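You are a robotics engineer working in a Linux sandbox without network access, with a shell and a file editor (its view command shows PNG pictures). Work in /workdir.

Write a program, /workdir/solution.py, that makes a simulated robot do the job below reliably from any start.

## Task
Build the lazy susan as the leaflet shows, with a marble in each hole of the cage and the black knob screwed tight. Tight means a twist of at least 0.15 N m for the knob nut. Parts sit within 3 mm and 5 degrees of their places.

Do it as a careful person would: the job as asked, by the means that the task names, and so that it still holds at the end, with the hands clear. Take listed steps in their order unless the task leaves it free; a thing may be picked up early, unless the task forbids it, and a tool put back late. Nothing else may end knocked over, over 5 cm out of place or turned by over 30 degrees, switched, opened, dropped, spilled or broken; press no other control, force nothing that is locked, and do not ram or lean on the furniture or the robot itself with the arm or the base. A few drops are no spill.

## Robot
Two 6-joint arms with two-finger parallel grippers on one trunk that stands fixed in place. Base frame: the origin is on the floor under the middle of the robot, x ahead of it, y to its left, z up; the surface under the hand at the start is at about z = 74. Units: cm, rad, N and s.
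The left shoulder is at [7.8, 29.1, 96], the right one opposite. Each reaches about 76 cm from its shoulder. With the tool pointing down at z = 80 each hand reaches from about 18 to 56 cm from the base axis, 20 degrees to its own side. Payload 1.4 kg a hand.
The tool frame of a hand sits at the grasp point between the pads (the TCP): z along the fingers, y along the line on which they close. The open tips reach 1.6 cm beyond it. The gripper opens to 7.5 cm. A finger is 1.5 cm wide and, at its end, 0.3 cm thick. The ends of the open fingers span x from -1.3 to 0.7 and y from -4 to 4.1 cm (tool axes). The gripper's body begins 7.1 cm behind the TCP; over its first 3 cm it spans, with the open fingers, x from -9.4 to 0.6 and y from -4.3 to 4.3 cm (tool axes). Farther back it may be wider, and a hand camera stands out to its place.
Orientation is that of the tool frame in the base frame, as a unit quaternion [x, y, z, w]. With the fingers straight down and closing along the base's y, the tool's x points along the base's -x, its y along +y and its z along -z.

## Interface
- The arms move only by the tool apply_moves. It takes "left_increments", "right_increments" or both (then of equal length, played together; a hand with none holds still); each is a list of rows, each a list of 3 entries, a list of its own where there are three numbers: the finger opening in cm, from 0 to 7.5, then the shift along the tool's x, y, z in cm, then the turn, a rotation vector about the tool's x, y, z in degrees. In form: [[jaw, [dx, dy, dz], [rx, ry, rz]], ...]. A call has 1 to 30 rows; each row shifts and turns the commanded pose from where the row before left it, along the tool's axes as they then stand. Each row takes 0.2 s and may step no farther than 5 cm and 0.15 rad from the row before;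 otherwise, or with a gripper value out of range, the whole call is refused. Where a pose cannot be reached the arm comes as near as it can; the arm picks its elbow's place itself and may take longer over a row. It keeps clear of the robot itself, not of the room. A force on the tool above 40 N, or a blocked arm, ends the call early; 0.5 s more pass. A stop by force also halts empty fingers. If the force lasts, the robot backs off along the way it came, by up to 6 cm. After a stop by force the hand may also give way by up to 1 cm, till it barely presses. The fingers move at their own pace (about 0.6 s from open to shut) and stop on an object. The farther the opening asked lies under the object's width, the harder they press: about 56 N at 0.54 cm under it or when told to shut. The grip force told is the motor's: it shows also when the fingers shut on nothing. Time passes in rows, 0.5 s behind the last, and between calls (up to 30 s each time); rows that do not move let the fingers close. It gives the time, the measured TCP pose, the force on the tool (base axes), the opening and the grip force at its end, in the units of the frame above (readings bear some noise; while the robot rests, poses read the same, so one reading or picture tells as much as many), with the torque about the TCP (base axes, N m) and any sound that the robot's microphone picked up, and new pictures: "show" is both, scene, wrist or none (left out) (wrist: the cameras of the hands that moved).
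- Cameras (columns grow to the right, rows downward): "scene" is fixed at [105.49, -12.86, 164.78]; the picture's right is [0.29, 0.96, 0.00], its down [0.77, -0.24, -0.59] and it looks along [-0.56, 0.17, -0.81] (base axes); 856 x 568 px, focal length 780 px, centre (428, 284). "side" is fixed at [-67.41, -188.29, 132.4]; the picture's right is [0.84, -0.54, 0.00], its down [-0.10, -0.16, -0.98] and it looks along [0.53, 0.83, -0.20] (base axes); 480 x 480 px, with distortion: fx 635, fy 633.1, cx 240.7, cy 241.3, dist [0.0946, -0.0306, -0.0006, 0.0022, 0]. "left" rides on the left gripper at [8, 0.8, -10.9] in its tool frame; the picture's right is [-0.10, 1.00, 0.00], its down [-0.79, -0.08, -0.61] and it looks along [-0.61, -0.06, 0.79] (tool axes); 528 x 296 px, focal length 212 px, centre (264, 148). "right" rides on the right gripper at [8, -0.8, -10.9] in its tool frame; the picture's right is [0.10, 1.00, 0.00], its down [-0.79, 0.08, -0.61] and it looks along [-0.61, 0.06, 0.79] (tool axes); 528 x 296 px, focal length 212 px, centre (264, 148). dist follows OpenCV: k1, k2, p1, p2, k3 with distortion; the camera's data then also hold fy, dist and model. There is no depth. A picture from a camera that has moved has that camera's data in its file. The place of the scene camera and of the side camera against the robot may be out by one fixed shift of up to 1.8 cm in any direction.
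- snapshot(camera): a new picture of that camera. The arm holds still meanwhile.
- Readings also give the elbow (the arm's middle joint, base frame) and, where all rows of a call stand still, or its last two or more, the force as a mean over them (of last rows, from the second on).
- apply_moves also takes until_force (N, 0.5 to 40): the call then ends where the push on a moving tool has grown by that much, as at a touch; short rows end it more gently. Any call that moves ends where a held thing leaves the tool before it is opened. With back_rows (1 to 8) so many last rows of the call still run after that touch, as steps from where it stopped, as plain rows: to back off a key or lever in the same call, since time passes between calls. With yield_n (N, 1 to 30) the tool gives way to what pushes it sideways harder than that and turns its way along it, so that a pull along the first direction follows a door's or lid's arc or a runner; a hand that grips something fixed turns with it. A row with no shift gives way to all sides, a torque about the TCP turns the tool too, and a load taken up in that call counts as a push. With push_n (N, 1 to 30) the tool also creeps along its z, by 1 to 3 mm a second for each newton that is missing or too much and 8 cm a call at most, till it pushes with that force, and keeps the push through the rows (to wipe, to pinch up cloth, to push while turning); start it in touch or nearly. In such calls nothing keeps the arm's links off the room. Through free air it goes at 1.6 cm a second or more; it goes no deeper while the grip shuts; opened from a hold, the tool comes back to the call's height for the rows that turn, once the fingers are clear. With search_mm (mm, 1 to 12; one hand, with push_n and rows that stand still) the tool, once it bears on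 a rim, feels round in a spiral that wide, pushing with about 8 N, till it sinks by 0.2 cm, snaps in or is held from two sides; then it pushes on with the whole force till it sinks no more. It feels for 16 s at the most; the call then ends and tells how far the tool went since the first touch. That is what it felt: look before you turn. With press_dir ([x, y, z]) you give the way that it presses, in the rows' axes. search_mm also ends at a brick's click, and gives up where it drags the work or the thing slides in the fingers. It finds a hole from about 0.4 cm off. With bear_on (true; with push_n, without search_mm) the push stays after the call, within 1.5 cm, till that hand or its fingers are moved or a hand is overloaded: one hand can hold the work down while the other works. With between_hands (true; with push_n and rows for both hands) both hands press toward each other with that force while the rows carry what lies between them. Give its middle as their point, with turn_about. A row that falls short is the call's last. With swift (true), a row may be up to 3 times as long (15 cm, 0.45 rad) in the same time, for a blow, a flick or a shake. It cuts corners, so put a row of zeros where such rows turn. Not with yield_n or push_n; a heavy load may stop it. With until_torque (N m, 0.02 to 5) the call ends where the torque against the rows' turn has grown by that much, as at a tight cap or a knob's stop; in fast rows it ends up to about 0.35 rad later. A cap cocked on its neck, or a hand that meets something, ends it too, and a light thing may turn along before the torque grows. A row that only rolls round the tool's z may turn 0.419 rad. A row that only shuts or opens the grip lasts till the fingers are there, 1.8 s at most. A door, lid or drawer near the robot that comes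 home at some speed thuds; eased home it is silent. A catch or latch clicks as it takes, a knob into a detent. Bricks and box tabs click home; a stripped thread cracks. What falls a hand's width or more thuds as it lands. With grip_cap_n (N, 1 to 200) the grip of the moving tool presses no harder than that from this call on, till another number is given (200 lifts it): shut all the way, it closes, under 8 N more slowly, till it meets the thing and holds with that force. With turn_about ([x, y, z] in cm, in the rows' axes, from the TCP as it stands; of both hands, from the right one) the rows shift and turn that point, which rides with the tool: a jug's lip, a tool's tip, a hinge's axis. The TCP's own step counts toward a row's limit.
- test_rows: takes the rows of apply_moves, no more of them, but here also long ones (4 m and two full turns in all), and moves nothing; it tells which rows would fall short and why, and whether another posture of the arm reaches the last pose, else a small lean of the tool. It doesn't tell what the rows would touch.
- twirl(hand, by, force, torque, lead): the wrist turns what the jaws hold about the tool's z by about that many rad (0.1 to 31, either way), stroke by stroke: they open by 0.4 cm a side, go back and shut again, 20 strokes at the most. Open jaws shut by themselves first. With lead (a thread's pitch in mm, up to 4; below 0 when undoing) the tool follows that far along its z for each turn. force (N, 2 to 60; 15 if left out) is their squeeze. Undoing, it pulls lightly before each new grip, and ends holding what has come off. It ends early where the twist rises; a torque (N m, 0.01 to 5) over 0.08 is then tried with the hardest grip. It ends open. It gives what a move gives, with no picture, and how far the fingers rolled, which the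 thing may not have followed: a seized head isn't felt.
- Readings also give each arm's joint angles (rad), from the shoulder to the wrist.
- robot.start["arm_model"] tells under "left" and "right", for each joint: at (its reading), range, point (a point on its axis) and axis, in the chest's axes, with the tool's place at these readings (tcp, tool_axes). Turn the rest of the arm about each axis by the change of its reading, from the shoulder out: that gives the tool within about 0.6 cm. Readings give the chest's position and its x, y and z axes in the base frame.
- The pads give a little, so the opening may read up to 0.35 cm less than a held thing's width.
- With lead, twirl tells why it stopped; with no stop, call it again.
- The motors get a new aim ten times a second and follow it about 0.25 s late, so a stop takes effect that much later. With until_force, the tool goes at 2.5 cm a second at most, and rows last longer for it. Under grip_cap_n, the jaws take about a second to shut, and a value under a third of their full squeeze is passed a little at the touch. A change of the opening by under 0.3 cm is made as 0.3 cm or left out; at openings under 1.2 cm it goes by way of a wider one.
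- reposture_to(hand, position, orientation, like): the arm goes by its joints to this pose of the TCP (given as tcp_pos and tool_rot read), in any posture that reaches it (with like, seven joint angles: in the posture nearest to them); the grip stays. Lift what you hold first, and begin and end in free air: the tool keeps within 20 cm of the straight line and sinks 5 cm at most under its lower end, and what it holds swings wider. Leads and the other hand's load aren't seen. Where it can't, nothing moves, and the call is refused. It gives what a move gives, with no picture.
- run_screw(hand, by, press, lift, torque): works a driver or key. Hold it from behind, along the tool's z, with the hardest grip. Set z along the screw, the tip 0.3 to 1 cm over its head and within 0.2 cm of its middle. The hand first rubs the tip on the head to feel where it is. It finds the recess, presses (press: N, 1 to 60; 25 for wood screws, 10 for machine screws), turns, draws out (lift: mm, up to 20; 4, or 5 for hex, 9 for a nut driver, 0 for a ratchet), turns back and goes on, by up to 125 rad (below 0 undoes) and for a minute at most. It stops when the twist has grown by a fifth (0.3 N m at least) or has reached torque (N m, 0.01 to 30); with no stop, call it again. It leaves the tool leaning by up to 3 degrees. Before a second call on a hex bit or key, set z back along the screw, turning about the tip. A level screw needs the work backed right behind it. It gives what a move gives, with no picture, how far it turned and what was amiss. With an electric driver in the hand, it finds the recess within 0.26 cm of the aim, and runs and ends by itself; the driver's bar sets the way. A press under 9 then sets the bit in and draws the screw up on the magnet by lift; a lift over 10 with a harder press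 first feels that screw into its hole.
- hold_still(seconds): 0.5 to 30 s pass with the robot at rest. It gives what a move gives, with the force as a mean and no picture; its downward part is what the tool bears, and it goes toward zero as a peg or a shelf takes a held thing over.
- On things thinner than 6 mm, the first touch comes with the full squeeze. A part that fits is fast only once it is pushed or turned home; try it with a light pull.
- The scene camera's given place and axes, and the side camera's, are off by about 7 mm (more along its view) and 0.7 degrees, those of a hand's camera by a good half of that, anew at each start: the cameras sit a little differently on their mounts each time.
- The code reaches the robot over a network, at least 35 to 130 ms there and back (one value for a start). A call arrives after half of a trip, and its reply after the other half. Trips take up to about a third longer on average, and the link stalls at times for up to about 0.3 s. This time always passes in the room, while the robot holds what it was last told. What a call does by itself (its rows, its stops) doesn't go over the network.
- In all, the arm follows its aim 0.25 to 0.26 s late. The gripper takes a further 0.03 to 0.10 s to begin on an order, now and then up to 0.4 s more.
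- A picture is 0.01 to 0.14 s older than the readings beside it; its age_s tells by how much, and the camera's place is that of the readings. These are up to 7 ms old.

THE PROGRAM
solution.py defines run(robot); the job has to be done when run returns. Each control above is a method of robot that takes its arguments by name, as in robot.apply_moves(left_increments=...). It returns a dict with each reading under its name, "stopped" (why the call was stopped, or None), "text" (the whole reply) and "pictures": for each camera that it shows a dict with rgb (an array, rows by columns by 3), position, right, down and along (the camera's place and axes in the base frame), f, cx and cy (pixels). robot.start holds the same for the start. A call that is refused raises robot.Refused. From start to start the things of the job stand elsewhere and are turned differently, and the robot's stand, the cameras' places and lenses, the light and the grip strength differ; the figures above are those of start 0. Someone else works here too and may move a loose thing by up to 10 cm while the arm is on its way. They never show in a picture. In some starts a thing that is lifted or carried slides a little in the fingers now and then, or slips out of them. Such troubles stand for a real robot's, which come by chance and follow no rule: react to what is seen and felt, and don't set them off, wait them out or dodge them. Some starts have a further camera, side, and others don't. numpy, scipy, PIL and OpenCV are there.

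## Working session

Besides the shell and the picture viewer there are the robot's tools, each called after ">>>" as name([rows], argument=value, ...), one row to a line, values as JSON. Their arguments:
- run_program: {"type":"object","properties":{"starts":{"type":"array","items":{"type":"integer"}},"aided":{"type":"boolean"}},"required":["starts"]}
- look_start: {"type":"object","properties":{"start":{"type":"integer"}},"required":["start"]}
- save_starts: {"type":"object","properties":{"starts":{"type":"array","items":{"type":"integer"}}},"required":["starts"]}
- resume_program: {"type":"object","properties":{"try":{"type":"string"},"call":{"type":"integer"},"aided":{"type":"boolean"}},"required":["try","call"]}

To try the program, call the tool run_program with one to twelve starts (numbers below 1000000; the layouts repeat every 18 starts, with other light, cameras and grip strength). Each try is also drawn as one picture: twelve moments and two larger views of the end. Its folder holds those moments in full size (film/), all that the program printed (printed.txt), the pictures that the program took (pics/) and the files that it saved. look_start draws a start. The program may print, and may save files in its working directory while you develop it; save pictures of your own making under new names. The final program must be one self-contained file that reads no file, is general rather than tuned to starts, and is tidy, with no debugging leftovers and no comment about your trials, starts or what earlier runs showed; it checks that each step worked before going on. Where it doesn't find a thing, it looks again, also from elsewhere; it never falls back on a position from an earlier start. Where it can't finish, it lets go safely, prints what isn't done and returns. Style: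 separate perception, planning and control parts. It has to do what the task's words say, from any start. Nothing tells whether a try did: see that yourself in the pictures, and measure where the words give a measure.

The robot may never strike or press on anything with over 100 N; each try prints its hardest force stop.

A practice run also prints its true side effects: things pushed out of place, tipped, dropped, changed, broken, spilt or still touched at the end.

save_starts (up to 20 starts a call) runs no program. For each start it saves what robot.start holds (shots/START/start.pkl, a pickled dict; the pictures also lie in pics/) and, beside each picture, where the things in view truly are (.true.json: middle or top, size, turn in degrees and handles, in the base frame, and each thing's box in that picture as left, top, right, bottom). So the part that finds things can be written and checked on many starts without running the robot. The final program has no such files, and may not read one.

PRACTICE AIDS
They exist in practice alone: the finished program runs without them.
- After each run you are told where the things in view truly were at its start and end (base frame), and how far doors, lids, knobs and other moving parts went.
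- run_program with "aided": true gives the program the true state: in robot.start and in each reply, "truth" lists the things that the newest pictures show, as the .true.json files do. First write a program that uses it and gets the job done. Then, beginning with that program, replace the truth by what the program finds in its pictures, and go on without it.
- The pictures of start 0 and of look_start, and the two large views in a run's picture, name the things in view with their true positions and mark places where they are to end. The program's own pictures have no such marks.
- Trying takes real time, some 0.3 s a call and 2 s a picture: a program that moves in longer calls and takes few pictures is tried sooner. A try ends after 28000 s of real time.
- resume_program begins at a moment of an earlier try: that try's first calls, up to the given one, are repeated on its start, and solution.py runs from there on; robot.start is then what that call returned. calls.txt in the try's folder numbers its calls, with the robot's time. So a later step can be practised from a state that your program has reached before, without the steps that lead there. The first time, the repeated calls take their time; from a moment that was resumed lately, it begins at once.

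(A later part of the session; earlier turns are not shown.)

```bash
cd /workdir && cat src/d_perception.py
```

```text
# ---------------------------------------------------------------- perception

GAMMA = 2.2
# Where something is believed to be; `support` is the share of its edges in view that a picture bore out.
Thing = namedtuple("Thing", "shape pose covariance support", defaults=[0.0])


class View:
    """A hand camera's picture, its pose with the covariance `doubt`, and the fingers that hide part of it."""

    def __init__(self, picture, camera, doubt, tool=None, opening=0.0):
        self.light = cv2.GaussianBlur((picture["rgb"].astype("f4") / 255) ** GAMMA, (0, 0), 0.6)
        self.camera, self.eye, self.doubt, self.tool, self.opening = camera, camera[:3, 3], doubt, tool, opening
        self.focal, self.centre = picture["f"], np.array([picture["cx"], picture["cy"]]) - 0.5
        self.size = np.array(self.light.shape[1::-1])
        self.gradients = {}
        self.fingers, self.rack = np.zeros((2, *self.light.shape[:2]), np.uint8)
        if tool is not None:
            fingers, rack = Fingers(opening).hulls()
            for mask, corners in [(self.fingers, piece) for piece in fingers] + [(self.rack, rack)]:
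                hull = cv2.convexHull(np.int32(np.round(self.project(apply(tool, corners)))))
                cv2.fillPoly(mask, [hull], 1)
                cv2.polylines(mask, [hull], True, 1, 7)
        self.brightness = np.median(self.light.mean(2)[(self.fingers | self.rack) == 0])

    def project(self, points):
        local = (points - self.eye) @ self.camera[:3, :3]
        return self.focal * local[..., :2] / np.maximum(local[..., 2:], 0.5) + self.centre

    def pixel_size(self, point):
        return max((point - self.eye) @ self.camera[:3, 2], 5.0) / self.focal

    def doubt_at(self, point):
        """The covariance that the camera's own uncertain pose lends to a thing at this point."""
        outward = lever(point - self.eye)
        return outward @ self.doubt @ outward.T

    def cells(self, pixels):
        column, row = np.moveaxis(np.clip(np.round(pixels), 0, self.size - 1).astype(int), -1, 0)
        return row, column

    def shows(self, points, dark=False):
        """Which points lie in the picture and clear of the hand; a dark thing is lost against the fingers."""
        pixels = self.project(points)
        cells = self.cells(pixels)
        free = self.fingers[cells] == 0
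        if self.tool is not None and not dark:
            free |= abs((points - self.tool[:3, 3]) @ self.tool[:3, 1]) < self.opening / 2 - 0.25
        return free & (self.rack[cells] == 0) & ((pixels >= 3) & (pixels < self.size - 3)).all(-1)

    def hides(self, points, things, margin):
        """Which points lie behind any of these things."""
        covered = np.zeros(len(points), bool)
        for thing in things:
            back = inverse(thing.pose)
            grown = [Solid(0, s.outer + margin, s.low - margin / 2, s.high + margin / 2) for s in thing.shape.solids]
            covered |= hidden(apply(back, points), apply(back, self.eye), grown)
        return covered

    def edges(self, shape, pose, spacing, blockers):
        """A shape's outline in the base frame, with its pixels and their normals."""
        size = self.pixel_size(pose[:3, 3])
        outline = placed(shape.outline(apply(inverse(pose), self.eye), spacing * size), pose)
        outline = subset(outline, ~self.hides(outline.points, blockers, 2 * size))
        pixels = self.project(outline.points)
        normals = unit(self.project(outline.points + 0.01 * outline.tangents) - pixels)[:, ::-1] * [1, -1]
        away = self.project(outline.points + 0.01 * outline.outward) - pixels
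        return outline, pixels, normals * np.where((away * normals).sum(1) < 0, -1, 1)[:, None]

    def gradient(self, blur):
        """Steps of log colour along the columns and the rows."""
        if blur not in self.gradients:
            smooth = cv2.GaussianBlur(np.log(self.light + 0.01), (0, 0), blur) * (blur + 0.7)
            self.gradients[blur] = np.stack([cv2.Sobel(smooth, -1, 1, 0), cv2.Sobel(smooth, -1, 0, 1)], 2) / 4
        return self.gradients[blur]

    def find_edges(self, pixels, normals, tones, reach):
        """For each pixel, the offset along its normal of the likeliest edge, and that edge's contrast."""
        offsets = np.arange(-reach - 1, reach + 1.01, 0.5)
        line = pixels[:, None] + offsets[:, None] * normals[:, None]
        beside = normals[:, None, ::-1] * [1, -1]
        profile = sum(cv2.remap(self.light, (line + k * beside).astype("f4"), None, cv2.INTER_CUBIC,
                                borderMode=cv2.BORDER_REPLICATE) for k in (-1, 0, 1)) / 3
        steps = (profile[:, 2:] - profile[:, :-2]) / (abs(profile.mean(1, keepdims=True)) + 0.01)
        response = np.where(tones.any(1)[:, None], (steps * tones[:, None]).sum(-1),
                            0.55 * np.linalg.norm(steps, axis=-1))
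        before, middle, after = response[:, :-2], response[:, 1:-1], response[:, 2:]
        offsets = offsets[2:-2]
        liking = np.sqrt(np.maximum(middle, 0)) * np.exp(-0.5 * (offsets / reach) ** 2)
        liking *= (middle >= before) & (middle > after)
        best = np.arange(len(pixels)), liking.argmax(1)
        bend = np.minimum(before[best] - 2 * middle[best] + after[best], -1e-6)
        between = np.clip(0.25 * (before[best] - after[best]) / bend, -0.5, 0.5)
        return offsets[best[1]] + between, np.where(liking[best] > 0, middle[best], 0)

    def colours(self, points):
        """The logs of blueness, yellowness and brightness (against the whole picture's) at these points."""
        red, green, blue = np.moveaxis(self.light[self.cells(self.project(points))] + 0.004, -1, 0)
        return np.log([blue / red, green ** 2 / (red * blue), (red + green + blue) / (3 * self.brightness)])

    def clutter(self, points, sharp_only=False):
        """How strong an edge shows at each point (0 to 1); unseen points count as doubtful."""
        cells = self.cells(self.project(points))
        fine, coarse = (np.sqrt((self.gradient(blur)[cells] ** 2).sum((-1, -2)) / 3) for blur in (1.0, 3.0))
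        strength = 1.6 * fine - 0.8 * coarse if sharp_only else fine
        return np.where(self.shows(points, dark=True), np.clip((strength - 0.12) / 0.2, 0, 1), 0.1)


def painted(view, shape, pose, shifts=np.zeros((1, 3))):
    """Whether the picture has the shape's colour at each of these shifts of a pose."""
    paint = shape.paint
    points = apply(pose, paint.radius * circle(ALONG_X, ALONG_Y, 1, 0.5)[0] + paint.z * UP) + shifts[:, None]
    shown = view.shows(points)
    colours = view.colours(points)
    right = np.all([(low < value) & (value < high) for value, (low, high) in zip(colours, paint[2:5])], 0)
    right |= paint.shiny & (colours[2] > 0.25)
    return (right & shown).sum(1) > 0.6 * shown.sum(1)


def match(view, shape, pose, shifts, blur, blockers=()):
    """How well the picture shows the shape at each of these small shifts of a pose (-1 to 1)."""
    outline, _, normals = view.edges(shape, pose, 2 * blur + 1, blockers)
    if len(normals) < 6:
        return np.zeros(len(shifts))
    signed, members = outline.tones.any(1), np.bincount(outline.groups)
    tones = np.where(signed[:, None], outline.tones, BRIGHTER)
    scores = []
    for chunk in np.array_split(shifts, len(shifts) // 2000 + 1):
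        points = outline.points + chunk[:, None]
        steps = np.einsum("knac,nc->kna", view.gradient(blur)[view.cells(view.project(points))], tones)
        across, along = (steps * normals).sum(-1), (steps * normals[:, ::-1] * [1, -1]).sum(-1)
        strength = np.where(signed, across, abs(across)) - abs(along)
        weights = view.shows(points, shape.silhouette) / np.sqrt(members[outline.groups])
        whole = np.maximum(weights.sum(1), 0.55 * np.sqrt(members).sum())
        scores.append((weights * strength / (abs(strength) + 0.12)).sum(1) / whole)
    return np.concatenate(scores)


def grid(*spans):
    """All sums of steps along the given (direction, reach, step) spans."""
    shifts = np.zeros((1, 3))
    for direction, reach, step in spans:
        count = np.round(reach / step)
        line = np.arange(-count, count + 1)[:, None] * step * np.asarray(direction)
        shifts = (shifts[:, None] + line).reshape(-1, 3)
    return shifts


def refine(view, shape, pose, prior, covariance, blockers=(), reaches=(3, 2, 1.5, 1.5)):
    """Pulls a pose onto the picture's edges, weighed against a prior pose with this covariance."""
    known, slack = np.linalg.inv(covariance), shape.facets / view.pixel_size(pose[:3, 3])
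    for reach in np.add(reaches, slack):
        outline, pixels, normals = view.edges(shape, pose, 2.5, blockers)
        shown = view.shows(outline.points, shape.silhouette)
        outline, pixels, normals = subset(outline, shown), pixels[shown], normals[shown]
        if len(pixels) < 8:
            return Thing(shape, prior, covariance)
        misses, contrasts = view.find_edges(pixels, normals, outline.tones, reach)
        local = (outline.points - view.eye) @ view.camera[:3, :3]
        by_point = np.c_[normals, -(normals * local[:, :2]).sum(1) / local[:, 2]] @ view.camera[:3, :3].T
        by_point *= view.focal / local[:, 2:]
        # Each feature's edge may also lie a little inward or outward as a whole.
        members = np.eye(outline.groups.max() + 1)[outline.groups]
        slope = np.c_[by_point, np.cross(outline.points - pose[:3, 3], by_point), members]
        held = np.eye(slope.shape[1]) / 0.2 ** 2
        held[:6, :6] = known
        pull = np.r_[known @ difference(prior, pose), np.zeros(members.shape[1])]
        trust, left = contrasts ** 2 / (contrasts ** 2 + 0.08 ** 2) / (0.4 + slack) ** 2, misses
        for width in (reach, 0.5 * reach, 0.3 * reach + 0.5 * slack):
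            weighted = slope.T * trust / (1 + (left / width) ** 2)
            normal = weighted @ slope + held
            step = np.linalg.solve(normal, weighted @ misses + pull)
            left = misses - slope @ step
        pose = moved(pose, step[:3], step[3:6])
    shares = 1 / np.sqrt(members.sum(0))[outline.groups]
    support = np.average((abs(left) < 0.8 + slack) * np.minimum(contrasts / 0.08, 1), weights=shares)
    return Thing(shape, pose, np.linalg.inv(normal)[:6, :6], support)


def locate(view, shape, prior, covariance, blockers=()):
    """Looks for a shape wherever the prior's covariance lets it be, and fits it there."""
    middle = apply(prior, [0, 0, shape.height / 2])
    size, sight = view.pixel_size(middle), unit(middle - view.eye)
    variances, directions = np.linalg.eigh(covariance[:3, :3])
    spans, blur = [], 1.0 if shape.radius < 15 * size or variances[2] < (4 * size) ** 2 else 2.0
    for sigma, direction in zip(np.sqrt(variances), directions.T):
        in_picture = np.linalg.norm(np.cross(direction, sight)) + shape.radius / (size * view.focal)
        spans.append((direction, 3 * sigma, max(1.5 * blur * size / min(in_picture, 1.0), sigma / 6)))
    shifts = grid(*spans)
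    distances = np.einsum("ka,ab,kb->k", shifts, np.linalg.inv(covariance[:3, :3]), shifts)
    shifts, distances = shifts[distances < 10], distances[distances < 10]
    scores = match(view, shape, prior, shifts, blur, blockers) - 0.005 * distances
    start = moved(prior, shifts[scores.argmax()])
    return refine(view, shape, start, prior, covariance, blockers, (2 + 1.5 * blur, 3, 2, 1.5, 1.5))


def recognise(view, thing, blockers=()):
    """The thing where the picture shows it, near where it was believed to be; None if it isn't there.

    Its colour has to be right too, unless it is large in the picture and nearly all its edges fit.
    """
    shape, pose = thing.shape, thing.pose
    covariance = thing.covariance + view.doubt_at(pose[:3, 3])
    round_shape = shape.centred()
    if len(round_shape.features) < len(shape.features) and covariance[5, 5] > (3 * DEG) ** 2:
        rough = locate(view, round_shape, pose, covariance, blockers).pose
        spins = [upright(0, angle) for angle in np.arange(-30, 30, 2) * DEG]
        spin = max(spins, key=lambda s: match(view, shape, rough @ s, np.zeros((1, 3)), 1.0, blockers)[0])
        fit = refine(view, shape, rough @ spin, pose @ spin, covariance, blockers)
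    else:
        fit = locate(view, shape, pose, covariance, blockers)
    if fit.support > 0.92 and shape.radius > 12 * view.pixel_size(fit.pose[:3, 3]):
        return fit
    return fit if fit.support > shape.proof and (not shape.paint or painted(view, shape, fit.pose)[0]) else None


def scan(view, shape, place, reach, rise=0.5, blockers=()):
    """Things of this shape within `reach` of a place and about `rise` of its height, likeliest first."""
    cell, round_shape, hits = 6.0, shape.centred(), []
    for centre in place + grid((ALONG_X, reach, cell), (ALONG_Y, reach, cell)):
        pixel, size = view.project(centre), view.pixel_size(centre)
        drop = view.eye[2] - centre[2]
        if (pixel < -20).any() or (pixel > view.size + 20).any() or apart(centre, view.eye) > 2.2 * drop:
            continue
        blur = 1.0 if shape.radius < 15 * size else 2.0
        step, depth = 1.5 * blur * size, rise + np.sqrt(view.doubt_at(centre)[2, 2])
        sight = (view.eye - centre) / drop
        shifts = grid((ALONG_X, cell / 2, step), (ALONG_Y, cell / 2, step), (sight, depth, step * drop / shape.radius))
        if shape.paint:
            shifts = shifts[painted(view, shape, upright(centre), shifts)]
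        for spin in shape.spins if len(shifts) else ():
            scores = match(view, round_shape, upright(centre, spin), shifts, blur, blockers)
            hits += [(scores[k], centre + shifts[k], spin) for k in np.flatnonzero(scores > 0.2)]
    tried, found = [], []
    for _, spot, spin in sorted(hits, key=lambda hit: -hit[0]):
        if len(tried) < 12 and all(apart(spot, other) > 1.6 * shape.radius for other in tried):
            tried.append(spot)
            guess = Thing(shape, upright(spot, spin), spread(0.3, rise, shape.wobble, 30 * DEG))
            found.append(recognise(view, guess, blockers))
    return sorted(filter(None, found), key=lambda thing: -thing.support)


def find_again(view, thing, reach=12.0, blockers=(), wanted=lambda thing: True):
    """The thing where it was believed to be, or else the nearest like it within reach; None if there is none."""
    found = recognise(view, thing, blockers)
    if found and wanted(found):
        return found
    others = filter(wanted, scan(view, thing.shape, thing.pose[:3, 3], reach, blockers=blockers))
    return min(others, key=lambda other: apart(other.pose[:3, 3], thing.pose[:3, 3]) - 50 * other.support, default=None)


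def on_table(pose):
    """The level pose on the table right under this one."""
    return upright(np.r_[pose[:2, 3], TABLE_Z], heading(pose[:3, 0]))


def at_rest(thing, across=0.2):
    """What to expect of a thing that was just seen, given that it stands level."""
    up = np.sqrt(thing.covariance[2, 2] + 0.1 ** 2)
    return thing._replace(pose=levelled(thing.pose), covariance=spread(across, up, 0.3 * DEG, 5 * DEG))


def measure_mount(picture, opening, mount):
    """The camera's pose in the frame of the fingers, from where it shows them; None if they aren't clear."""
    outward = lever(-mount[:3, 3])
    covariance = outward @ spread(0.3, 0.3, 0.3 * DEG, 0.3 * DEG) @ outward.T
    fit = locate(View(picture, mount, None), Fingers(opening), np.eye(4), covariance)
    return inverse(fit.pose) @ mount if fit.support > 0.6 else None


def measure_load(view, load):
    """Where a held part lies now, in the tool frame; None if it doesn't show between the fingers."""
    outward = lever(load.pose[:3, 3] - [0, 0, 0.8])
    ahead, pivot, slacks = (0.1, 0.1, (0.3, 1)) if load.shape is MARBLE else (0.3, 2.5, (0.3, 1, 3))
    fits = []
    for slack in slacks:
        in_grip = np.diag(np.square([ahead * slack, 0.05, 0.3 * slack, 0.7 * DEG, pivot * slack * DEG, 0.7 * DEG]))
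        covariance = turned_covariance(outward @ in_grip @ outward.T, view.tool[:3, :3])
        fits.append(locate(view, load.shape, view.tool @ load.pose, covariance))
    fit = fits[np.argmax([fit.support - 0.08 * k for k, fit in enumerate(fits)])]
    return fit._replace(pose=inverse(view.tool) @ fit.pose) if fit.support > 0.45 else None


def filled_holes(view, stack, before):
    """The cage's holes that hold a marble; one that the picture doesn't show stays as it was before."""
    filled = []
    for hole in HOLES:
        seat = stack.pose @ make_pose([*hole, SEATS[MARBLE]])
        points = apply(seat, MARBLE.paint.radius * circle(ALONG_X, ALONG_Y, 1, 0.5)[0] + MARBLE.paint.z * UP)
        shown = view.shows(points, dark=True) & ~view.hides(points, [stack._replace(shape=assembly([BUSH]))], 0.3)
        blue = view.colours(points)[0] > MARBLE.paint.blueness[0]
        if blue[shown].mean() > 0.6 if shown.mean() > 0.4 else hole in before:
            filled.append(hole)
    return filled
```

```bash
cd /workdir && cat src/g_job.py
```

```text
# ---------------------------------------------------------------- the job

# How high over the table each part's foot meets the post that it fits closely.
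ENTRIES = {BUSH: BOLT_TIP, CAGE: 7.5, TOP: 7.5, WASHER: BOLT_TIP, KNOB: BOLT_TIP}
# Offsets from a post's axis to try in turn; each list follows a fresh measurement.
PROBES = [[radius * rotation(2 * np.pi * k / count * UP)[0] for radius, count in rings for k in range(count)]
          for rings in ([(0, 2), (0.18, 5)], [(0, 1), (0.15, 4), (0.32, 9)], [(0, 1), (0.22, 6), (0.45, 12)])]
THREAD_START, THREAD_PITCH = 9.15, 0.125
STROKE_FROM, STROKE_TO = 36 * DEG, -72 * DEG
# In N m: about what the wrist's friction reads as, and how far beyond that the knob is turned.
FREE_TWIST, TIGHT_TWIST = 0.08, 0.35
ATTEMPTS = 5


class Unfinished(Exception):
    """The job can't be carried on."""


class Job:
    """Knows what lies where and what is built so far, and takes the leaflet's steps in turn."""

    def __init__(self, robot):
        self.hands = [Hand(robot, side) for side in ("right", "left")]
        self.loose, self.parts, self.filled, self.failed_yaws = [], [], [], []
        self.stack = self.site = self.watched = None
        self.busy, self.knob_on = self.hands[0], False
        self.centre = np.mean([hand.model.foot for hand in self.hands], 0) * [1, 1, 0] + [34, 0, TABLE_Z]
        self.landmarks = 0

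    def steps(self):
        return [("setting the base within reach", self.place_base),
                ("the bush on the bolt", lambda: self.add(BUSH)),
                ("the cage on the bush", lambda: self.add(CAGE)),
                ("a marble in each hole", self.fill_cage),
                ("the top on the marbles", lambda: self.add(TOP)),
                ("the washer on the bolt", lambda: self.add(WASHER)),
                ("the knob screwed tight", self.fasten_knob)]

    # Hands

    def other(self, hand):
        return self.hands[hand is self.hands[0]]

    def nearest(self, thing):
        return min(self.hands, key=lambda hand: apart(hand.model.foot, thing.pose[:3, 3]))

    def rest(self, hand):
        goal = rest_pose(hand.model, self.stack.pose[:3, 3] if self.stack else self.centre)
        if np.linalg.norm(difference(goal, hand.pose)[:3]) > 4:
            hand.travel(goal)

    def work_with(self, hand):
        self.rest(self.other(hand))
        return hand

    def let_go(self):
        """Puts back what a hand still holds and draws the hands up."""
        for hand in self.hands:
            try:
                if hand.load:
                    self.put_back(hand)
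            except Mishap as further:
                print(f"Also: {further}.")
            if hand.opening == 0:
                hand.open(6.5)
            rise = CRUISE_Z - lowest(hand.pose, hand.opening)
            if rise > 1:
                hand.nudge(2 * UP)
                hand.nudge((rise - 2) * UP, step=3.0)

    def withdraw(self):
        self.let_go()
        for hand in self.hands:
            try:
                self.rest(hand)
            except Mishap as mishap:
                print(f"Also: {mishap}.")

    def put_back(self, hand):
        thing, grasp = hand.load, hand.taken_at
        hand.travel(raised(grasp, 2.5))
        hand.advance(raised(grasp, -0.3))
        self.release(hand)
        self.loose.append(at_rest(thing._replace(pose=grasp @ thing.pose), 0.5))

    # Finding things

    def is_loose(self, thing):
        """Whether a sighting is of something within reach and over the table that isn't seated in the stack."""
        place = thing.pose[:3, 3]
        if apart(self.nearest(thing).model.foot, place) > FARTHEST:
            return False
        if not self.stack:
            return True
        on_base = apart(place, self.stack.pose[:3, 3]) < BASE.radius
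        seats = [apply(self.stack.pose, [*hole, 0]) for hole in [(0, 0)] + self.filled * (thing.shape is MARBLE)]
        return place[2] > TABLE_Z + (1.3 if on_base else -0.5) and min(apart(place, seat) for seat in seats) > 1.8

    def note(self, thing):
        twins = [other for other in self.loose if other.shape is thing.shape
                 and apart(other.pose[:3, 3], thing.pose[:3, 3]) < 1.6 * thing.shape.radius]
        if all(thing.support > twin.support for twin in twins):
            self.forget(twins)
            self.loose.append(at_rest(thing, 0.5))

    def forget(self, things):
        self.loose = [thing for thing in self.loose if not any(thing is other for other in things)]

    def deck(self):
        """The middle of the stack's uppermost flat face."""
        height = SEATS[TOP] + TOP.solids[0].high if TOP in self.parts else 2.4 if CAGE in self.parts else 2.0
        return apply(self.stack.pose, height * UP)

    def survey(self, hand, poses, shapes):
        """Looks over the table and over the stack's deck for things of these shapes."""
        self.work_with(hand).open(7.5)
        for pose in poses:
            hand.travel(pose)
            view, blockers = hand.look(), [self.stack] if self.stack else []
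            for shape in shapes:
                place = view.eye * [1, 1, 0] + 18 * hand.model.outward(view.eye) + (TABLE_Z + 0.5) * UP
                found = scan(view, shape, place, 42, blockers=blockers)
                if self.stack and shape.radius < 3:
                    found += scan(view, shape, self.deck(), 9)
                for thing in filter(self.is_loose, found):
                    self.note(thing)

    def candidates(self, part):
        """Yields the places where such a part may stand or lie, the likeliest first, and looks round for more."""
        shapes, hands = stances(part), (self.busy, self.other(self.busy))
        searches = [(hand, survey_poses(hand.model, views)) for views in SURVEY_ROUNDS for hand in hands]
        for search in [None, *searches]:
            if search:
                self.survey(*search, shapes)
            least = 0.0 if search is searches[-1] else 0.7
            while likely := [thing for thing in self.loose if thing.shape in shapes and thing.support > least]:
                best = max(likely, key=lambda thing: thing.support)
                self.forget([best])
                yield best

    def obstacles(self):
        return [thing for thing in self.loose if thing.support > 0.7] + ([self.stack] if self.stack else [])

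    def see_stack(self, hand, view, stack, reach=12.0, added=()):
        """The stack as a view shows it, standing on the table about where it was; None if it doesn't show."""
        shape = assembly([*self.parts, *added], self.filled)
        guess = Thing(shape, on_table(stack.pose), spread(0.3, 0.05, 0.2 * DEG, 10 * DEG))
        return find_again(view, guess, reach, hand.carried() + self.other(hand).carried(),
                          lambda found: abs(found.pose[2, 3] - TABLE_Z) < 1.2)

    def search_stack(self, hand):
        for looker in (hand, self.other(hand)):
            self.rest(looker)
        for looker in (self.other(hand), hand):
            found = self.see_stack(looker, looker.look(), self.stack, 24.0)
            if found:
                self.stack = found
                return
        raise Mishap("the stack isn't to be seen")

    def is_astray(self):
        place = self.stack.pose[:3, 3]
        return apart(place, self.site) > 3 or any(apart(place, hand.model.foot) > FARTHEST_WORK for hand in self.hands)

    def go_over_stack(self, hand, pose_over, anywhere=False):
        """Brings a hand to its pose over the stack, which has to be on its site; returns the view from there."""
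        for _ in range(5):
            if self.is_astray() and not anywhere:
                self.restore_stack(self.other(hand))
                self.work_with(hand)
            hand.travel(pose_over(), CRUISE_Z - 1)
            view, before = hand.look(), self.stack
            found = self.see_stack(hand, view, before)
            if not found:
                self.search_stack(hand)
                continue
            self.stack = found
            if apart(found.pose[:3, 3], before.pose[:3, 3]) < 2:
                return view
        raise Mishap("the stack isn't where it was seen")

    def restore_stack(self, hand):
        """Carries a stack that has been moved back to its site, by the end of its bolt."""
        def grasp():
            pose = plan_grasp(hand.model, self.stack)
            if pose is None:
                raise Mishap("the stack is out of reach")
            return pose

        self.work_with(hand).open(BASE.grip.opening)
        self.stack = self.stack._replace(shape=assembly(self.parts, self.filled))
        self.go_over_stack(hand, lambda: backed(grasp(), 7), anywhere=True)
        self.grasp(hand, at_rest(self.stack), grasp())
        hand.move(raised(hand.pose, 2), step=0.4)
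        self.set_on_site(hand, 1.0)

    def set_on_site(self, hand, clearance):
        """Carries the base, with what is on it, this high over the table to the site and sets it down."""
        goal = moved(hand.taken_at, (self.site - (hand.taken_at @ hand.load.pose)[:3, 3]) * [1, 1, 0])
        hand.travel(raised(goal, 2), TABLE_Z + clearance)
        if hand.advance(raised(goal, -1.5), step=0.5, force=4) > 3:
            raise Mishap("the base came down on something")
        pose = upright(self.site, heading((hand.pose @ hand.load.pose)[:3, 0]))
        self.stack = Thing(assembly(self.parts, self.filled), pose, spread(1, 0.05, DEG, 5 * DEG))
        self.release(hand)

    def calibrate(self, hand, base):
        """Learns an arm's errors from views of the base; returns the base as that arm then sees it."""
        self.work_with(hand).open(7.5)
        seen, self.landmarks = 0, self.landmarks + 1
        for viewing in CALIBRATION_VIEWS:
            pose = viewpoint(hand.model, apply(base.pose, 2 * UP), *viewing)
            if pose is None:
                continue
            hand.travel(pose)
            view = hand.look(learn_mount=True)
            found = find_again(view, base._replace(covariance=spread(0.7 if seen else 2, 0.05, 0.1 * DEG, DEG)))
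            if not found:
                continue
            self.landmarks += seen > 1 and apart(found.pose[:3, 3], base.pose[:3, 3]) > 2.5
            in_camera = inverse(view.camera) @ found.pose
            hand.model.learn(Sighting(hand.joints, hand.reading, in_camera, found.covariance, self.landmarks))
            place = apply(hand.pose @ hand.model.mount, in_camera[:3, 3])
            base, seen = at_rest(found._replace(pose=on_table(make_pose(place)))), seen + 1
        if seen < 4:
            raise Mishap("the base didn't show in enough views")
        return base

    # Picking up and putting down

    def inspect(self, thing):
        """Looks at a candidate from near by; returns the hand, the thing and its grasp, or None if it isn't there."""
        for _ in range(3):
            hand = self.nearest(thing)
            grasp = plan_grasp(hand.model, thing, self.obstacles())
            if grasp is None:
                return None
            self.work_with(hand).open(thing.shape.grip.opening)
            hand.travel(backed(grasp, 9.5))
            view, before = hand.look(), thing
            thing = find_again(view, before, wanted=self.is_loose)
            if not thing:
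                return None
            self.forget([other for other in self.loose if apart(other.pose[:3, 3], thing.pose[:3, 3]) < 1.5])
            thing = at_rest(thing)
            if apart(thing.pose[:3, 3], before.pose[:3, 3]) < 2.5:
                grasp = plan_grasp(hand.model, thing, self.obstacles(), view, self.failed_yaws)
                return None if grasp is None else (hand, thing, grasp)
        return None

    def grasp(self, hand, thing, grasp, blockers=()):
        """Closes the fingers on a thing that has just been seen from near by."""
        grip, name = thing.shape.grip, thing.shape.name
        if abs(yaw_of(grasp) - yaw_of(hand.pose)) > 10 * DEG:
            hand.move(backed(grasp, 7))
        hand.move(backed(grasp, 3.3), step=1.5)
        seen = recognise(hand.look(), thing, blockers)
        if not seen:
            self.loose.append(thing)
            raise Mishap(f"the {name} is no longer where it was")
        thing = at_rest(seen)
        grasp = gripping(thing, grasp[:3, :3])
        hand.settle(backed(grasp, 2.8), 0.25)
        if hand.advance(grasp, grasp[:3, 2], 0.8) > 0.4:
            self.failed_yaws.append(yaw_of(grasp))
            self.loose.append(thing)
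            raise Mishap(f"the fingers met something beside the {name}")
        hand.ease()
        if abs(hand.shut(grip.force) - grip.width) > 0.35:
            self.loose.append(thing)
            raise Mishap(f"the fingers didn't close on the {name}")
        held = inverse(hand.pose) @ thing.pose
        held[1, 3] -= apply(held, grip.height * UP)[1]
        hand.load, hand.taken_at, self.failed_yaws, self.busy = thing._replace(pose=held), hand.pose, [], hand

    def fetch(self, part, prepare=None):
        """Finds such a part and lifts it upright; returns the hand that holds it."""
        for thing in islice(self.candidates(part), 25):
            if prepare:
                prepare(thing)
            found = self.inspect(thing)
            if found:
                hand = found[0]
                self.grasp(*found)
                hand.move(raised(hand.pose, 2.5), step=0.6)
                if thing.shape is part:
                    return hand
                self.set_on_deck(hand)
                self.survey(hand, [self.overlook(hand)], stances(part))
        raise Unfinished(f"no {part.name} is to be found within reach")

    def set_on_deck(self, hand):
        """Turns a toppled part that the hand holds toward upright, and leaves it on the stack's deck."""
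        pose = plan_set_down(hand.model, hand.load, self.deck(), self.obstacles())
        if pose is None:
            raise Mishap(f"there is no room to stand the {hand.load.shape.name} up")
        hand.travel(self.overlook(hand))
        hand.travel(raised(pose, 2.5), CRUISE_Z + 1)
        hand.settle(raised(pose, 2), 0.3)
        hand.advance(raised(pose, -1.5), step=0.3, force=7)
        self.release(hand)

    def release(self, hand, opening=None):
        hand.ease()
        hand.open(opening or hand.load.shape.grip.opening)
        hand.move(raised(hand.pose, 2.5), step=1.0)

    def check_load(self, hand, view):
        load = measure_load(view, hand.load)
        if not load and hand.load.shape is not MARBLE:
            raise Mishap(f"the {hand.load.shape.name} doesn't sit right in the fingers")
        hand.load = load or hand.load

    # The steps

    def repeat(self, attempt, count=ATTEMPTS):
        """Makes attempts till one tells that its step is done."""
        for _ in range(count):
            try:
                if attempt():
                    return
            except Mishap as mishap:
                print(f"Trying again: {mishap}.")
                self.let_go()
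< truncated lines 325-328 >
... in self.hands:
            hand.open(7.5)
            self.rest(hand)
        self.repeat(self.move_base)
        self.repeat(self.learn_site)
        for hand in self.hands[::-1]:
            self.survey(hand, survey_poses(hand.model, SURVEY_ROUNDS[0]), list(SEATS))

    def move_base(self):
        """Carries the base by its bolt to where both hands can work over it."""
        base = next(self.candidates(BASE), None)
        if not base:
            raise Unfinished("no base is to be found within reach")
        hand = self.nearest(base)
        if not hand.model.sightings:
            base = self.calibrate(hand, base)
        views = []
        for offset in SITE_VIEWS:
            hand.travel(viewpoint(hand.model, self.centre + offset, 0, 12, 0, 0, 35))
            views.append(hand.look())
        self.site = choose_site(views, base, [each.model.foot for each in self.hands])
        self.loose = [base]
        self.set_on_site(self.fetch(BASE), 6.0)
        return True

    def learn_site(self):
        """Calibrates both arms on the base where it now stands, and ties their frames together there."""
        first, second = self.busy, self.other(self.busy)
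        by_first = self.stack = self.calibrate(first, self.stack._replace(shape=BASE))
        self.stack = self.calibrate(second, by_first)
        again = self.see_stack(first, self.work_with(first).look(), by_first)
        if not again or apart(again.pose[:3, 3], by_first.pose[:3, 3]) > 1.5:
            raise Mishap("the base didn't stay where it was")
        second.model.origin += (by_first.pose - self.stack.pose)[:3, 3]
        self.stack = by_first
        return True

    def over_bolt(self, hand, load, height):
        """The tool pose that holds a part over the bolt with its foot at this height over the table."""
        yaw = hand.model.bearing(self.stack.pose[:3, 3]) + (STROKE_FROM if load.shape is KNOB else 0)
        return carrying(load, self.stack.pose @ make_pose(height * UP), yaw)

    def preview(self, thing):
        """Measures the stack with an empty hand from where a wide part will hide it, and from the other hand."""
        hand = self.nearest(thing)
        grasp = plan_grasp(hand.model, thing)
        if grasp is not None:
            load = thing._replace(pose=inverse(grasp) @ thing.pose)
            self.work_with(hand).open(7.5)
            self.go_over_stack(hand, lambda: self.over_bolt(hand, load, BOLT_TIP + 1.8))
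            self.watched = self.see_stack(self.other(hand), self.other(hand).look(), self.stack)

    def line_up(self, hand):
        """Holds the part over the bolt, with both freshly measured."""
        def hover():
            return self.over_bolt(hand, hand.load, BOLT_TIP + 1.8)

        if hand.load.shape.radius < 2:
            view = self.go_over_stack(hand, hover)
        else:
            hand.travel(hover(), CRUISE_Z - 1)
            watcher, before = self.other(hand), self.watched or self.stack
            self.watched = self.see_stack(watcher, watcher.look(), before, 18.0) or before
            shift = (self.watched.pose - before.pose)[:3, 3] * [1, 1, 0]
            if np.linalg.norm(shift) > 0.25:
                self.stack = self.stack._replace(pose=moved(self.stack.pose, shift))
                if self.is_astray():
                    raise Mishap("the stack has been moved")
                hand.move(hover())
            view = hand.look()
        if hand.load.shape is KNOB:
            # From higher up, the top's dark rim lies right behind the knob's outline.
            hand.settle(self.over_bolt(hand, hand.load, BOLT_TIP + 0.8), 0.2)
            view = hand.look()
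        self.check_load(hand, view)

    def foot_height(self, hand):
        return (hand.pose @ hand.load.pose)[2, 3] - self.stack.pose[2, 3]

    def probe(self, hand, rim, offset):
        """Lowers the held part at the end of its post, this far off the axis; returns where its foot stops."""
        def at(height):
            return moved(self.over_bolt(hand, hand.load, rim + height), offset)

        hand.settle(at(0.4), 0.07)
        hand.advance(at(-0.35), step=0.2, force=9, finely=True)
        hand.advance(at(-0.9), step=0.25, force=9)
        return self.foot_height(hand)

    def lift_off(self, hand):
        hand.creep((0.45 + max(hand.push, 0) / STIFFNESS) * UP)

    def thread(self, hand):
        """Gets the held part's hole onto its post, probing round about if it comes down on the post's end."""
        part = hand.load.shape
        for offsets in PROBES:
            rim, depth = ENTRIES[part], 0.6
            self.line_up(hand)
            hand.settle(self.over_bolt(hand, hand.load, BOLT_TIP + 1.2), 0.2)
            hand.advance(self.over_bolt(hand, hand.load, rim + 0.5))
            if part is KNOB:
                # The knob sinks too little for the camera's height to tell, so the bolt's end is felt first.
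                rim, depth = self.probe(hand, rim, 0.7 * hand.pose[:3, 1] * [1, 1, 0]), 0.25
                self.lift_off(hand)
            for offset in offsets:
                height = self.probe(hand, rim, offset)
                if height < rim - depth:
                    return
                if height > rim + 0.7:
                    break
                self.lift_off(hand)
            hand.move(raised(hand.pose, BOLT_TIP + 1.5 - self.foot_height(hand)), step=0.6)
        raise Mishap(f"the {part.name} didn't go onto its post")

    def press_home(self, hand):
        """Slides the part down its post and lets go; where it catches, it is lifted, set straight and shifted."""
        part = hand.load.shape
        for offset, firmest in zip(PROBES[0][1:], range(24, 36, 2)):
            goal = raised(hand.pose, SEATS[part] - 0.3 - self.foot_height(hand))
            if hand.advance(raised(goal, 0.8), force=firmest if part is CAGE else 20) < 0.3:
                hand.advance(goal, step=0.3, force=firmest + 4 if part is CAGE else TOUCH_N)
                break
            self.lift_off(hand)
            hand.load = measure_load(hand.look(), hand.load) or hand.load
            hand.settle(moved(self.over_bolt(hand, hand.load, self.foot_height(hand)), 0.6 * offset), 0.07)
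        self.stack = self.stack._replace(pose=on_table(hand.pose @ hand.load.pose))
        self.release(hand)

    def post(self, part):
        """What of the stack stands up through a part."""
        return self.stack._replace(shape=assembly([BUSH] if part in (CAGE, TOP) else []))

    def on_post(self, view, part):
        """The part as it shows on the stack's axis, seated or higher up; None if it isn't there."""
        doubt = spread(0.1, 0.35, (3 if part.radius > 2 else 0.5) * DEG, 10 * DEG)
        guesses = [Thing(part, self.stack.pose @ make_pose(height * UP), doubt)
                   for height in np.arange(SEATS[part], BOLT_TIP + 0.5, 1.0)]
        found = [thing for thing in (recognise(view, guess, [self.post(part)]) for guess in guesses) if thing]
        return max(found, key=lambda thing: thing.support, default=None)

    def overlook(self, hand):
        """A pose from which a hand sees the whole stack."""
        pose = viewpoint(hand.model, apply(self.stack.pose, 4 * UP), 0, 8, 0, 0, 25)
        if pose is None:
            raise Mishap(f"the stack is out of the {hand.side} hand's reach")
        return pose

    def look_on_post(self, part):
        """Looks from one side and then from the other; returns the hand that sees the part there, and the part."""
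        for hand in (self.busy, self.other(self.busy)):
            self.work_with(hand).open(part.grip.opening)
            hand.travel(self.overlook(hand))
            view = hand.look()
            seen = self.on_post(view, part)
            if not seen and (stack := self.see_stack(hand, view, self.stack, added=[part])):
                self.stack = self.stack._replace(pose=stack.pose)
                seen = self.on_post(view, part)
            if seen:
                return hand, seen
        return None, None

    def add(self, part):
        """Sets a part on the stack and sees that it sits in its place."""
        threaded = False

        def attempt():
            nonlocal threaded
            hand, seen = self.look_on_post(part) if threaded else (None, None)
            if seen and seen.pose[2, 3] - TABLE_Z < SEATS[part] + 0.35 + 2 * np.sqrt(seen.covariance[2, 2]):
                self.parts.append(part)
                self.stack = Thing(assembly(self.parts, self.filled), on_table(seen.pose), self.stack.covariance)
                return True
            if seen:
                self.grasp(hand, at_rest(seen), plan_grasp(hand.model, seen), [self.post(part)])
            else:
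                hand = self.fetch(part, self.preview if part.radius > 2 else None)
                threaded = True
                self.thread(hand)
            self.press_home(hand)
            return False

        self.repeat(attempt, ATTEMPTS + 1)

    def fill_cage(self):
        self.repeat(self.add_marble, len(HOLES) + 2 * ATTEMPTS)

    def count_marbles(self, hand):
        hand.open(7.5)
        view = self.go_over_stack(hand, lambda: self.overlook(hand))
        self.filled = filled_holes(view, self.stack, self.filled)
        self.stack = self.stack._replace(shape=assembly(self.parts, self.filled))

    def add_marble(self):
        """Counts the marbles in the cage, and adds one if a hole is empty."""
        self.count_marbles(self.work_with(self.busy))
        if len(self.filled) == len(HOLES):
            return True
        hand = self.fetch(MARBLE)
        hole = max((hole for hole in HOLES if hole not in self.filled),
                   key=lambda hole: apart(apply(self.stack.pose, [*hole, 0]), hand.model.foot))

        def marble_at(hole, height):
            return Thing(MARBLE, self.stack.pose @ make_pose([*hole, height]), None)

        def drop_pose():
            neighbours = [marble_at(other, SEATS[MARBLE]) for other in self.filled]
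            pose = plan_grasp(hand.model, marble_at(hole, SEATS[CAGE] + 0.71), [self.stack, *neighbours])
            if pose is None:
                raise Mishap("a hole of the cage is out of reach")
            return pose

        counted = self.stack
        self.check_load(hand, self.go_over_stack(hand, lambda: raised(drop_pose(), 8.5)))
        if abs(difference(self.stack.pose, counted.pose)[5]) > 15 * DEG:
            raise Mishap("the cage has turned since its marbles were counted")
        pose = drop_pose()
        miss = marble_at(hole, 0).pose[:3, 3] - apply(pose @ hand.load.pose, [0, 0, MARBLE.height / 2])
        pose = moved(pose, miss * [1, 1, 0])
        hand.move(raised(pose, 2.5), step=1.5)
        hand.settle(raised(pose, 2.2), 0.2)
        hand.advance(pose, step=0.8)
        hand.settle(pose, 0.15)
        if np.linalg.norm(hand.miss(pose)[:2]) > 0.6:
            raise Mishap("the marble didn't get over its hole")
        self.release(hand, 3.2)
        self.filled.append(hole)
        return False

    def fasten_knob(self):
        self.repeat(self.screw_knob)
        self.parts.append(KNOB)

    def screw_knob(self):
        """Sets the knob on the bolt unless it stands there, and turns it stroke by stroke till it is tight."""
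        hand, knob = self.busy, None
        if self.knob_on:
            knob = self.on_post(self.go_over_stack(self.work_with(hand), lambda: self.overlook(hand)), KNOB)
        if knob:
            height = knob.pose[2, 3] - self.stack.pose[2, 3]
            hand.open(6.5)
            hand.travel(raised(self.knob_grip(hand, height, STROKE_TO), 4))
            hand.move(self.knob_grip(hand, height, STROKE_TO), step=1.0)
        else:
            hand, height = self.fetch(KNOB), THREAD_START
            self.thread(hand)
            hand.ease()
            self.knob_on = True
        twists = [FREE_TWIST] * 3
        for _ in range(36):
            if not hand.load:
                self.regrip_knob(hand, height)
            tight = self.stroke(hand, twists)
            hand.open(6.5)
            height = max(height + THREAD_PITCH * (STROKE_TO - STROKE_FROM) / (2 * np.pi), SEATS[KNOB])
            if tight:
                hand.move(raised(hand.pose, 4), step=1.0)
                knob = self.on_post(self.go_over_stack(hand, lambda: self.overlook(hand)), KNOB)
                return knob is not None and knob.pose[2, 3] - self.stack.pose[2, 3] < SEATS[KNOB] + 0.5
        raise Mishap("the knob doesn't get tight")

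    def knob_grip(self, hand, height, swing):
        knob = Thing(KNOB, levelled(self.stack.pose @ make_pose(height * UP)), None)
        return gripping(knob, tool_axes(hand.model.bearing(knob.pose[:3, 3]) + swing, 0))

    def regrip_knob(self, hand, height):
        """Turns the open hand back, a little too far so that the joints' play is taken up, and grips again."""
        hand.move(self.knob_grip(hand, height, STROKE_FROM + 20 * DEG))
        hand.move(self.knob_grip(hand, height, STROKE_FROM + 10 * DEG))
        knob = Thing(KNOB, self.stack.pose @ make_pose(height * UP), None)
        stack = recognise(hand.look(), at_rest(self.stack), [knob])
        if not stack:
            raise Mishap("the stack isn't where it was")
        self.stack = stack
        grasp = self.knob_grip(hand, height, STROKE_FROM)
        hand.move(grasp)
        hand.settle(grasp, 0.2)
        if abs(hand.shut(KNOB.grip.force) - KNOB.grip.width) > 0.35:
            raise Mishap("the fingers didn't close on the knob")

    def stroke(self, hand, twists):
        """Turns the gripped knob clockwise as far as a stroke goes; returns whether it got tight."""
        start, axis = hand.pose, make_pose(apply(self.stack.pose, BOLT_TIP * UP))
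        if hand.load:
            axis, hand.load = make_pose((start @ hand.load.pose)[:3, 3]), None

        def turned(angle):
            return axis @ upright(THREAD_PITCH * angle / (2 * np.pi) * UP, angle) @ inverse(axis) @ start

        for part in np.split(np.arange(1, 19) / 18 * (STROKE_TO - STROKE_FROM), 3):
            stop = hand.follow([turned(angle) for angle in part], still=2, until_torque=0.3)
            twists.append(hand.read("torque")[2])
            free = np.median(twists)
            if stop or twists[-1] > free + 0.6 * TIGHT_TWIST:
                for _ in range(8):
                    if hand.read("torque")[2] > free + TIGHT_TWIST:
                        break
                    hand.follow([turned(yaw_of(hand.pose) - yaw_of(start) - 2 * DEG)], still=2)
                if hand.read("torque")[2] > free + 0.7 * TIGHT_TWIST:
                    return True
        return False


def run(robot):
    job = Job(robot)
    steps = job.steps()
    try:
        while steps:
            steps[0][1]()
            steps.pop(0)
        print("The lazy susan is built.")
    except (Unfinished, Mishap, robot.Refused) as reason:
        print(f"Stopped: {reason}. Not done: {', '.join(name for name, _ in steps)}.")
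    job.withdraw()
```

```bash
cd /workdir && cat src/e_planning.py && sed -n 318,335p src/g_job.py
```

```text
# ---------------------------------------------------------------- planning

CRUISE_Z = TABLE_Z + BOLT_TIP + 1.8
# From an arm's foot: as far as it picks things up, and as far as it works from straight above.
FARTHEST, FARTHEST_WORK = 68.0, 44.5
# What comes lowest when a hand slants: the corner of the gripper's body, or the camera.
HAND_ENDS = [[-9.4, 0, -7.1], [9.5, 0, -10.5]]

# Views for learning an arm's errors: yaw from the bearing, tilt, side lean (degrees), aim to the side, distance.
CALIBRATION_VIEWS = [(0, 15, 0, 0, 33), (40, 10, 0, 0, 31), (30, 15, 0, -0.5, 31), (15, 15, 20, 0, 30),
                     (0, 35, 0, 0, 31), (-15, 15, -20, 0, 30), (-30, 15, 0, 0.5, 31), (-65, 0, 0, 0, 27),
                     (0, 0, 0, 0, 25)]
# Where to look for a bare place, from the middle of the table's near part.
SITE_VIEWS = [(0, -12, 0), (0, 12, 0), (-8, 0, 0)]
# Two rounds of views over the table: bearing (degrees), distance from the arm's foot, tilt (degrees).
SURVEY_ROUNDS = [[(-28, 23, 0), (-22, 39, 4), (25, 39, 4), (32, 23, 0)],
                 [(45, 32, 5), (0, 46, 15), (-50, 34, 5), (0, 20, -10)]]


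def lowest(tool, opening, load=None):
    """The height of the lowest point of the fingers and of what they hold."""
    points = apply(tool, np.concatenate(Fingers(opening).corners))
    if load:
        rim = load.shape.radius * circle(ALONG_X, ALONG_Y, 1, 1)[0]
        points = np.r_[points, apply(tool @ load.pose, rim)]
    return points[:, 2].min()


def backed(tool, distance):
    return tool @ make_pose([0, 0, -distance])


def gripping(thing, axes):
    """The tool pose with these axes that grips a thing."""
    grip = thing.shape.grip
    tool = make_pose(apply(thing.pose, grip.height * UP) - axes @ [-0.05, 0, grip.depth], axes)
    too_low = thing.pose[2, 3] + grip.floor - lowest(tool, grip.opening)
    return backed(tool, max(too_low, 0) / -axes[2, 2])


def surface_points(things):
    """Points on the upper rims of the things' solids."""
    rims = [apply(thing.pose, solid.outer * circle(ALONG_X, ALONG_Y, solid.outer, 0.5)[0] + solid.high * UP)
            for thing in things for solid in thing.shape.solids]
    return np.concatenate([np.zeros((0, 3)), *rims])


def collides(tool, opening, points, margin):
    """Whether any of the points lies within a margin beside the fingers, the gripper's body or its camera."""
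    x, y, z = apply(inverse(tool), points).T
    front = np.interp(z, [-4.4, 0.7, 1.6], [-4.6, -1.2, -0.3])
    thickness = np.interp(z, [-6, -4, -1.4, 1.6], [3.6, 1.8, 0.7, 0.3])
    beside = abs(y) - opening / 2
    finger = (z < 1.6) & (x > front - margin) & (x < 0.7 + margin) & (beside > -margin) & (beside < thickness + margin)
    body = (z < margin - 7.1) & (x > -9.4 - margin) & (x < 0.7 + margin) & (abs(y) < 4.5 + margin)
    camera = np.linalg.norm([x - 8, y, z + 10.9], axis=0) < 3 + margin
    return (finger | body | camera).any()


def finger_clutter(view, tool, thing):
    """How much of the way that the fingertips close along is crossed by sharp edges, such as a tray's wall."""
    shape = thing.shape
    way = np.linspace(shape.radius + 0.2, shape.grip.opening / 2 + 0.6, 12)
    points = apply(tool, [[x, side * y, z] for side in (-1, 1) for z, front in ((1.5, -0.7), (0.8, -1.3), (0, -1.9))
                          for x in np.linspace(front, 0.9, 9) for y in way])
    drum = thing._replace(shape=Shape("", [Solid(0, shape.radius, 0, shape.height)], []))
    edges = view.clutter(points, sharp_only=True) * ~view.hides(points, [drum], 0.3)
    return edges.reshape(-1, len(way)).max(1).mean()


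def crowding(model, tool, opening, points):
    """A cost for how near a tool pose comes to the points and to the robot's own body."""
    margins = ((0.1, 1.0), (0.5, 0.1), (1.0, 0.03))
    return (sum(weight * collides(tool, opening, points, margin) for margin, weight in margins)
            + sum(0.3 * (not model.clears_body(backed(tool, distance))) for distance in (0, 9.5)))


def plan_grasp(model, thing, obstacles=(), view=None, failed_yaws=()):
    """The tool pose for gripping a thing that is within reach and clearest of what lies around; else None."""
    bearing, points, options = model.bearing(thing.pose[:3, 3]), surface_points(obstacles), []
    if isinstance(thing.shape, Toppled):
        return plan_slanted_grasp(model, thing, points)
    small = thing.shape in (MARBLE, WASHER, KNOB)
    for swing in np.arange(-105, 106, 15) * DEG if small else np.array([-15, 0, 15]) * DEG:
        for tilt in np.arange(0, 49, 4) * DEG:
            sideways = thing.shape is MARBLE and tilt < 17 * DEG
            tool = gripping(thing, tool_axes(bearing, tilt, swing) if sideways else tool_axes(bearing + swing, tilt))
            if model.reaches(raised(tool, 2.5)):
                cost = 0.06 * abs(swing) + 0.15 * tilt + 0.2 * tilt * abs(swing)
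                cost += crowding(model, tool, thing.shape.grip.opening, points)
                cost += sum(0.5 * np.cos(yaw_of(tool) - yaw) ** 8 for yaw in failed_yaws)
                options.append((cost + (0.6 * finger_clutter(view, tool, thing) if view and small else 0), tool))
                break
    return min(options, key=lambda option: option[0])[1] if options else None


def cheapest_slanted(model, options, floor):
    """Of (cost, tool pose) pairs, the cheapest pose in reach whose body and camera keep well over the floor."""
    for _, tool in sorted(options, key=lambda option: option[0]):
        if apply(tool, HAND_ENDS)[:, 2].min() > floor + 1.5 and all(
                model.clears_body(p) and model.reaches(p, 1.0) for p in (tool, raised(tool, 2.5), backed(tool, 9.5))):
            return tool
    return None


def top_toward(thing, direction):
    """The direction of that top end of a toppled part which points the most this way."""
    return max(thing.shape.tops @ thing.pose[:3, :3].T, key=lambda top: top @ direction)


def plan_slanted_grasp(model, thing, points):
    """A grasp across a toppled part that comes from its top's side as far as it can, so as to stand it up."""
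    options = []
    for yaw in model.bearing(thing.pose[:3, 3]) + np.arange(-120, 121, 6) * DEG:
        for tilt in np.arange(-32, 49, 8) * DEG:
            tool = gripping(thing, tool_axes(yaw, tilt))
            top = top_toward(thing, -tool[:3, 2])
            # The closing fingers turn a long part square to them.
            skew = abs(top @ tool[:3, 1])
            if skew < (0.8 if len(thing.shape.tops) > 1 else 0.3):
                cost = max(top @ tool[:3, 2], -0.6) + skew + 0.1 * abs(tilt)
                options.append((cost + crowding(model, tool, thing.shape.grip.opening, points), tool))
    return cheapest_slanted(model, options, thing.pose[2, 3])


def plan_set_down(model, load, deck, obstacles):
    """The tool pose that stands a toppled load on a deck round the bolt, or else lays it there to be stood next."""
    top, points, options = top_toward(load, -UP), surface_points(obstacles), []
    middle, standing = apply(load.pose, load.shape.grip.height * UP), np.arctan2(-top[0], -top[2])
    for tilt in standing + np.array([0, -90, 90]) * DEG:
        height = Toppled.MIDDLE if tilt == standing else load.shape.part.radius
        for yaw in model.bearing(deck) + np.arange(-120, 121, 15) * DEG:
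            axes = tool_axes(yaw, tilt)
            for way in circle(ALONG_X, ALONG_Y, 1, 1)[0]:
                tool = make_pose(deck + 6.2 * way + height * UP - axes @ middle, axes)
                cost = 0.2 * axes[:, 2] @ way - axes @ top @ (2 * UP + 0.2 * way - 0.6 * model.outward(deck))
                options.append((cost + crowding(model, tool, load.shape.grip.opening, points), tool))
    return cheapest_slanted(model, options, TABLE_Z + 1)


def carrying(load, target, yaw):
    """The tool pose, of about this yaw, that brings a held part to the target pose."""
    spin = yaw - yaw_of(target @ inverse(load.pose))
    return target @ upright(0, spin) @ inverse(load.pose)


def pulled_in(model, pose):
    """The pose, drawn toward the arm's foot as far as it takes to be within reach."""
    inward = -model.outward(pose[:3, 3])
    return next((p for p in (moved(pose, k * inward) for k in range(9)) if model.reaches(p, 0.7)), pose)


def glide(start, goal):
    """Poses along a straight line, turning about the vertical the way that doesn't wind the wrist up."""
    spin = yaw_of(goal) - yaw_of(start)
    rest = difference(moved(goal, 0, -spin * UP), start)
    count = int(max(np.linalg.norm(rest[:3]) / 3.0, abs(spin) / 0.13, np.linalg.norm(rest[3:]) / 0.13)) + 1
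    return [moved(moved(start, f * rest[:3], f * rest[3:]), 0, f * spin * UP) for f in np.arange(1, count + 1) / count]


def route(model, start, goal, opening, load, height):
    """Poses that go up to a clear height, across and down to the goal."""
    def clear(pose):
        return pulled_in(model, raised(pose, max(height - lowest(pose, opening, load), 0)))

    first, last = clear(start), clear(goal)
    return glide(start, first) + [clear(pose) for pose in glide(first, last)] + glide(last, goal)


def viewpoint(model, target, swing, tilt, lean, aside, distance):
    """A tool pose from which the camera shows the target above the fingers; None if there is none in reach."""
    for k in (0, 1, -1, 2, -2, 3, -3, 4):
        axes = tool_axes(model.bearing(target) + swing * DEG, (tilt + 6 * k) * DEG) @ rotation([lean * DEG, 0, 0])
        eye = target - (distance + 2 * max(k, 0)) * axes @ model.mount[:3, :3] @ unit(np.array([aside, -0.25, 1]))
        tool = make_pose(eye - axes @ model.mount[:3, 3], axes)
        if lowest(tool, 7.5) > CRUISE_Z and model.clears_body(tool) and model.reaches(tool):
            return tool
    return None


def survey_poses(model, views):
    poses = [make_pose(model.foot * [1, 1, 0] + rotation(bearing * DEG * UP) @ [distance, 0, TABLE_Z + 21],
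                       tool_axes(bearing * DEG, tilt * DEG)) for bearing, distance, tilt in views]
    return [pose for pose in poses if model.clears_body(pose) and model.reaches(pose, 0.5)]


def rest_pose(model, centre):
    """A pose out of the other hand's way, from which the camera shows the place of the work."""
    place = np.array([27.0, centre[1] + 33 * np.sign(model.foot[1]), TABLE_Z + 23])
    yaw = model.bearing(place) + np.clip(heading(centre - place) - model.bearing(place), -70 * DEG, 70 * DEG)
    return make_pose(place, tool_axes(yaw, 22 * DEG))


def choose_site(views, base, feet):
    """A bare place on the table for the base, where both hands reach it from straight above."""
    spots = grid((ALONG_X, 14, 0.25), (ALONG_Y, 14, 0.25))
    radii = np.linalg.norm(spots, axis=1)
    weights = np.interp(radii, [10.3, 10.4, 14], [0.05, 0.004, 0])

    def cost(site):
        points = site + spots
        shown = np.array([view.shows(points, dark=True) & ~view.hides(points, [base], 1.2) for view in views])
        clutter = (0.01 + (shown * [view.clutter(points) for view in views]).sum(0)) / (0.1 + shown.sum(0))
        clutter *= apart(points.T, base.pose[:3, 3]) > 11
        distances = np.array([apart(site, foot) for foot in feet])
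        return weights @ clutter + 0.1 * (np.maximum(distances - 39, 0) ** 2).sum()

    middle = np.mean(feet, 0) * [1, 1, 0] + [29, 0, TABLE_Z]
    sites = middle + grid((ALONG_X, 5, 1), (ALONG_Y, 12, 1.5))
    return min((site for site in sites if max(apart(site, foot) for foot in feet) < FARTHEST_WORK - 1), key=cost)


        for _ in range(count):
            try:
                if attempt():
                    return
            except Mishap as mishap:
                print(f"Trying again: {mishap}.")
                self.let_go()
        raise Unfinished(f"{count} attempts weren't enough")

    def place_base(self):
        for hand in self.hands:
            hand.open(7.5)
            self.rest(hand)
        self.repeat(self.move_base)
        self.repeat(self.learn_site)
        for hand in self.hands[::-1]:
            self.survey(hand, survey_poses(hand.model, SURVEY_ROUNDS[0]), list(SEATS))
```

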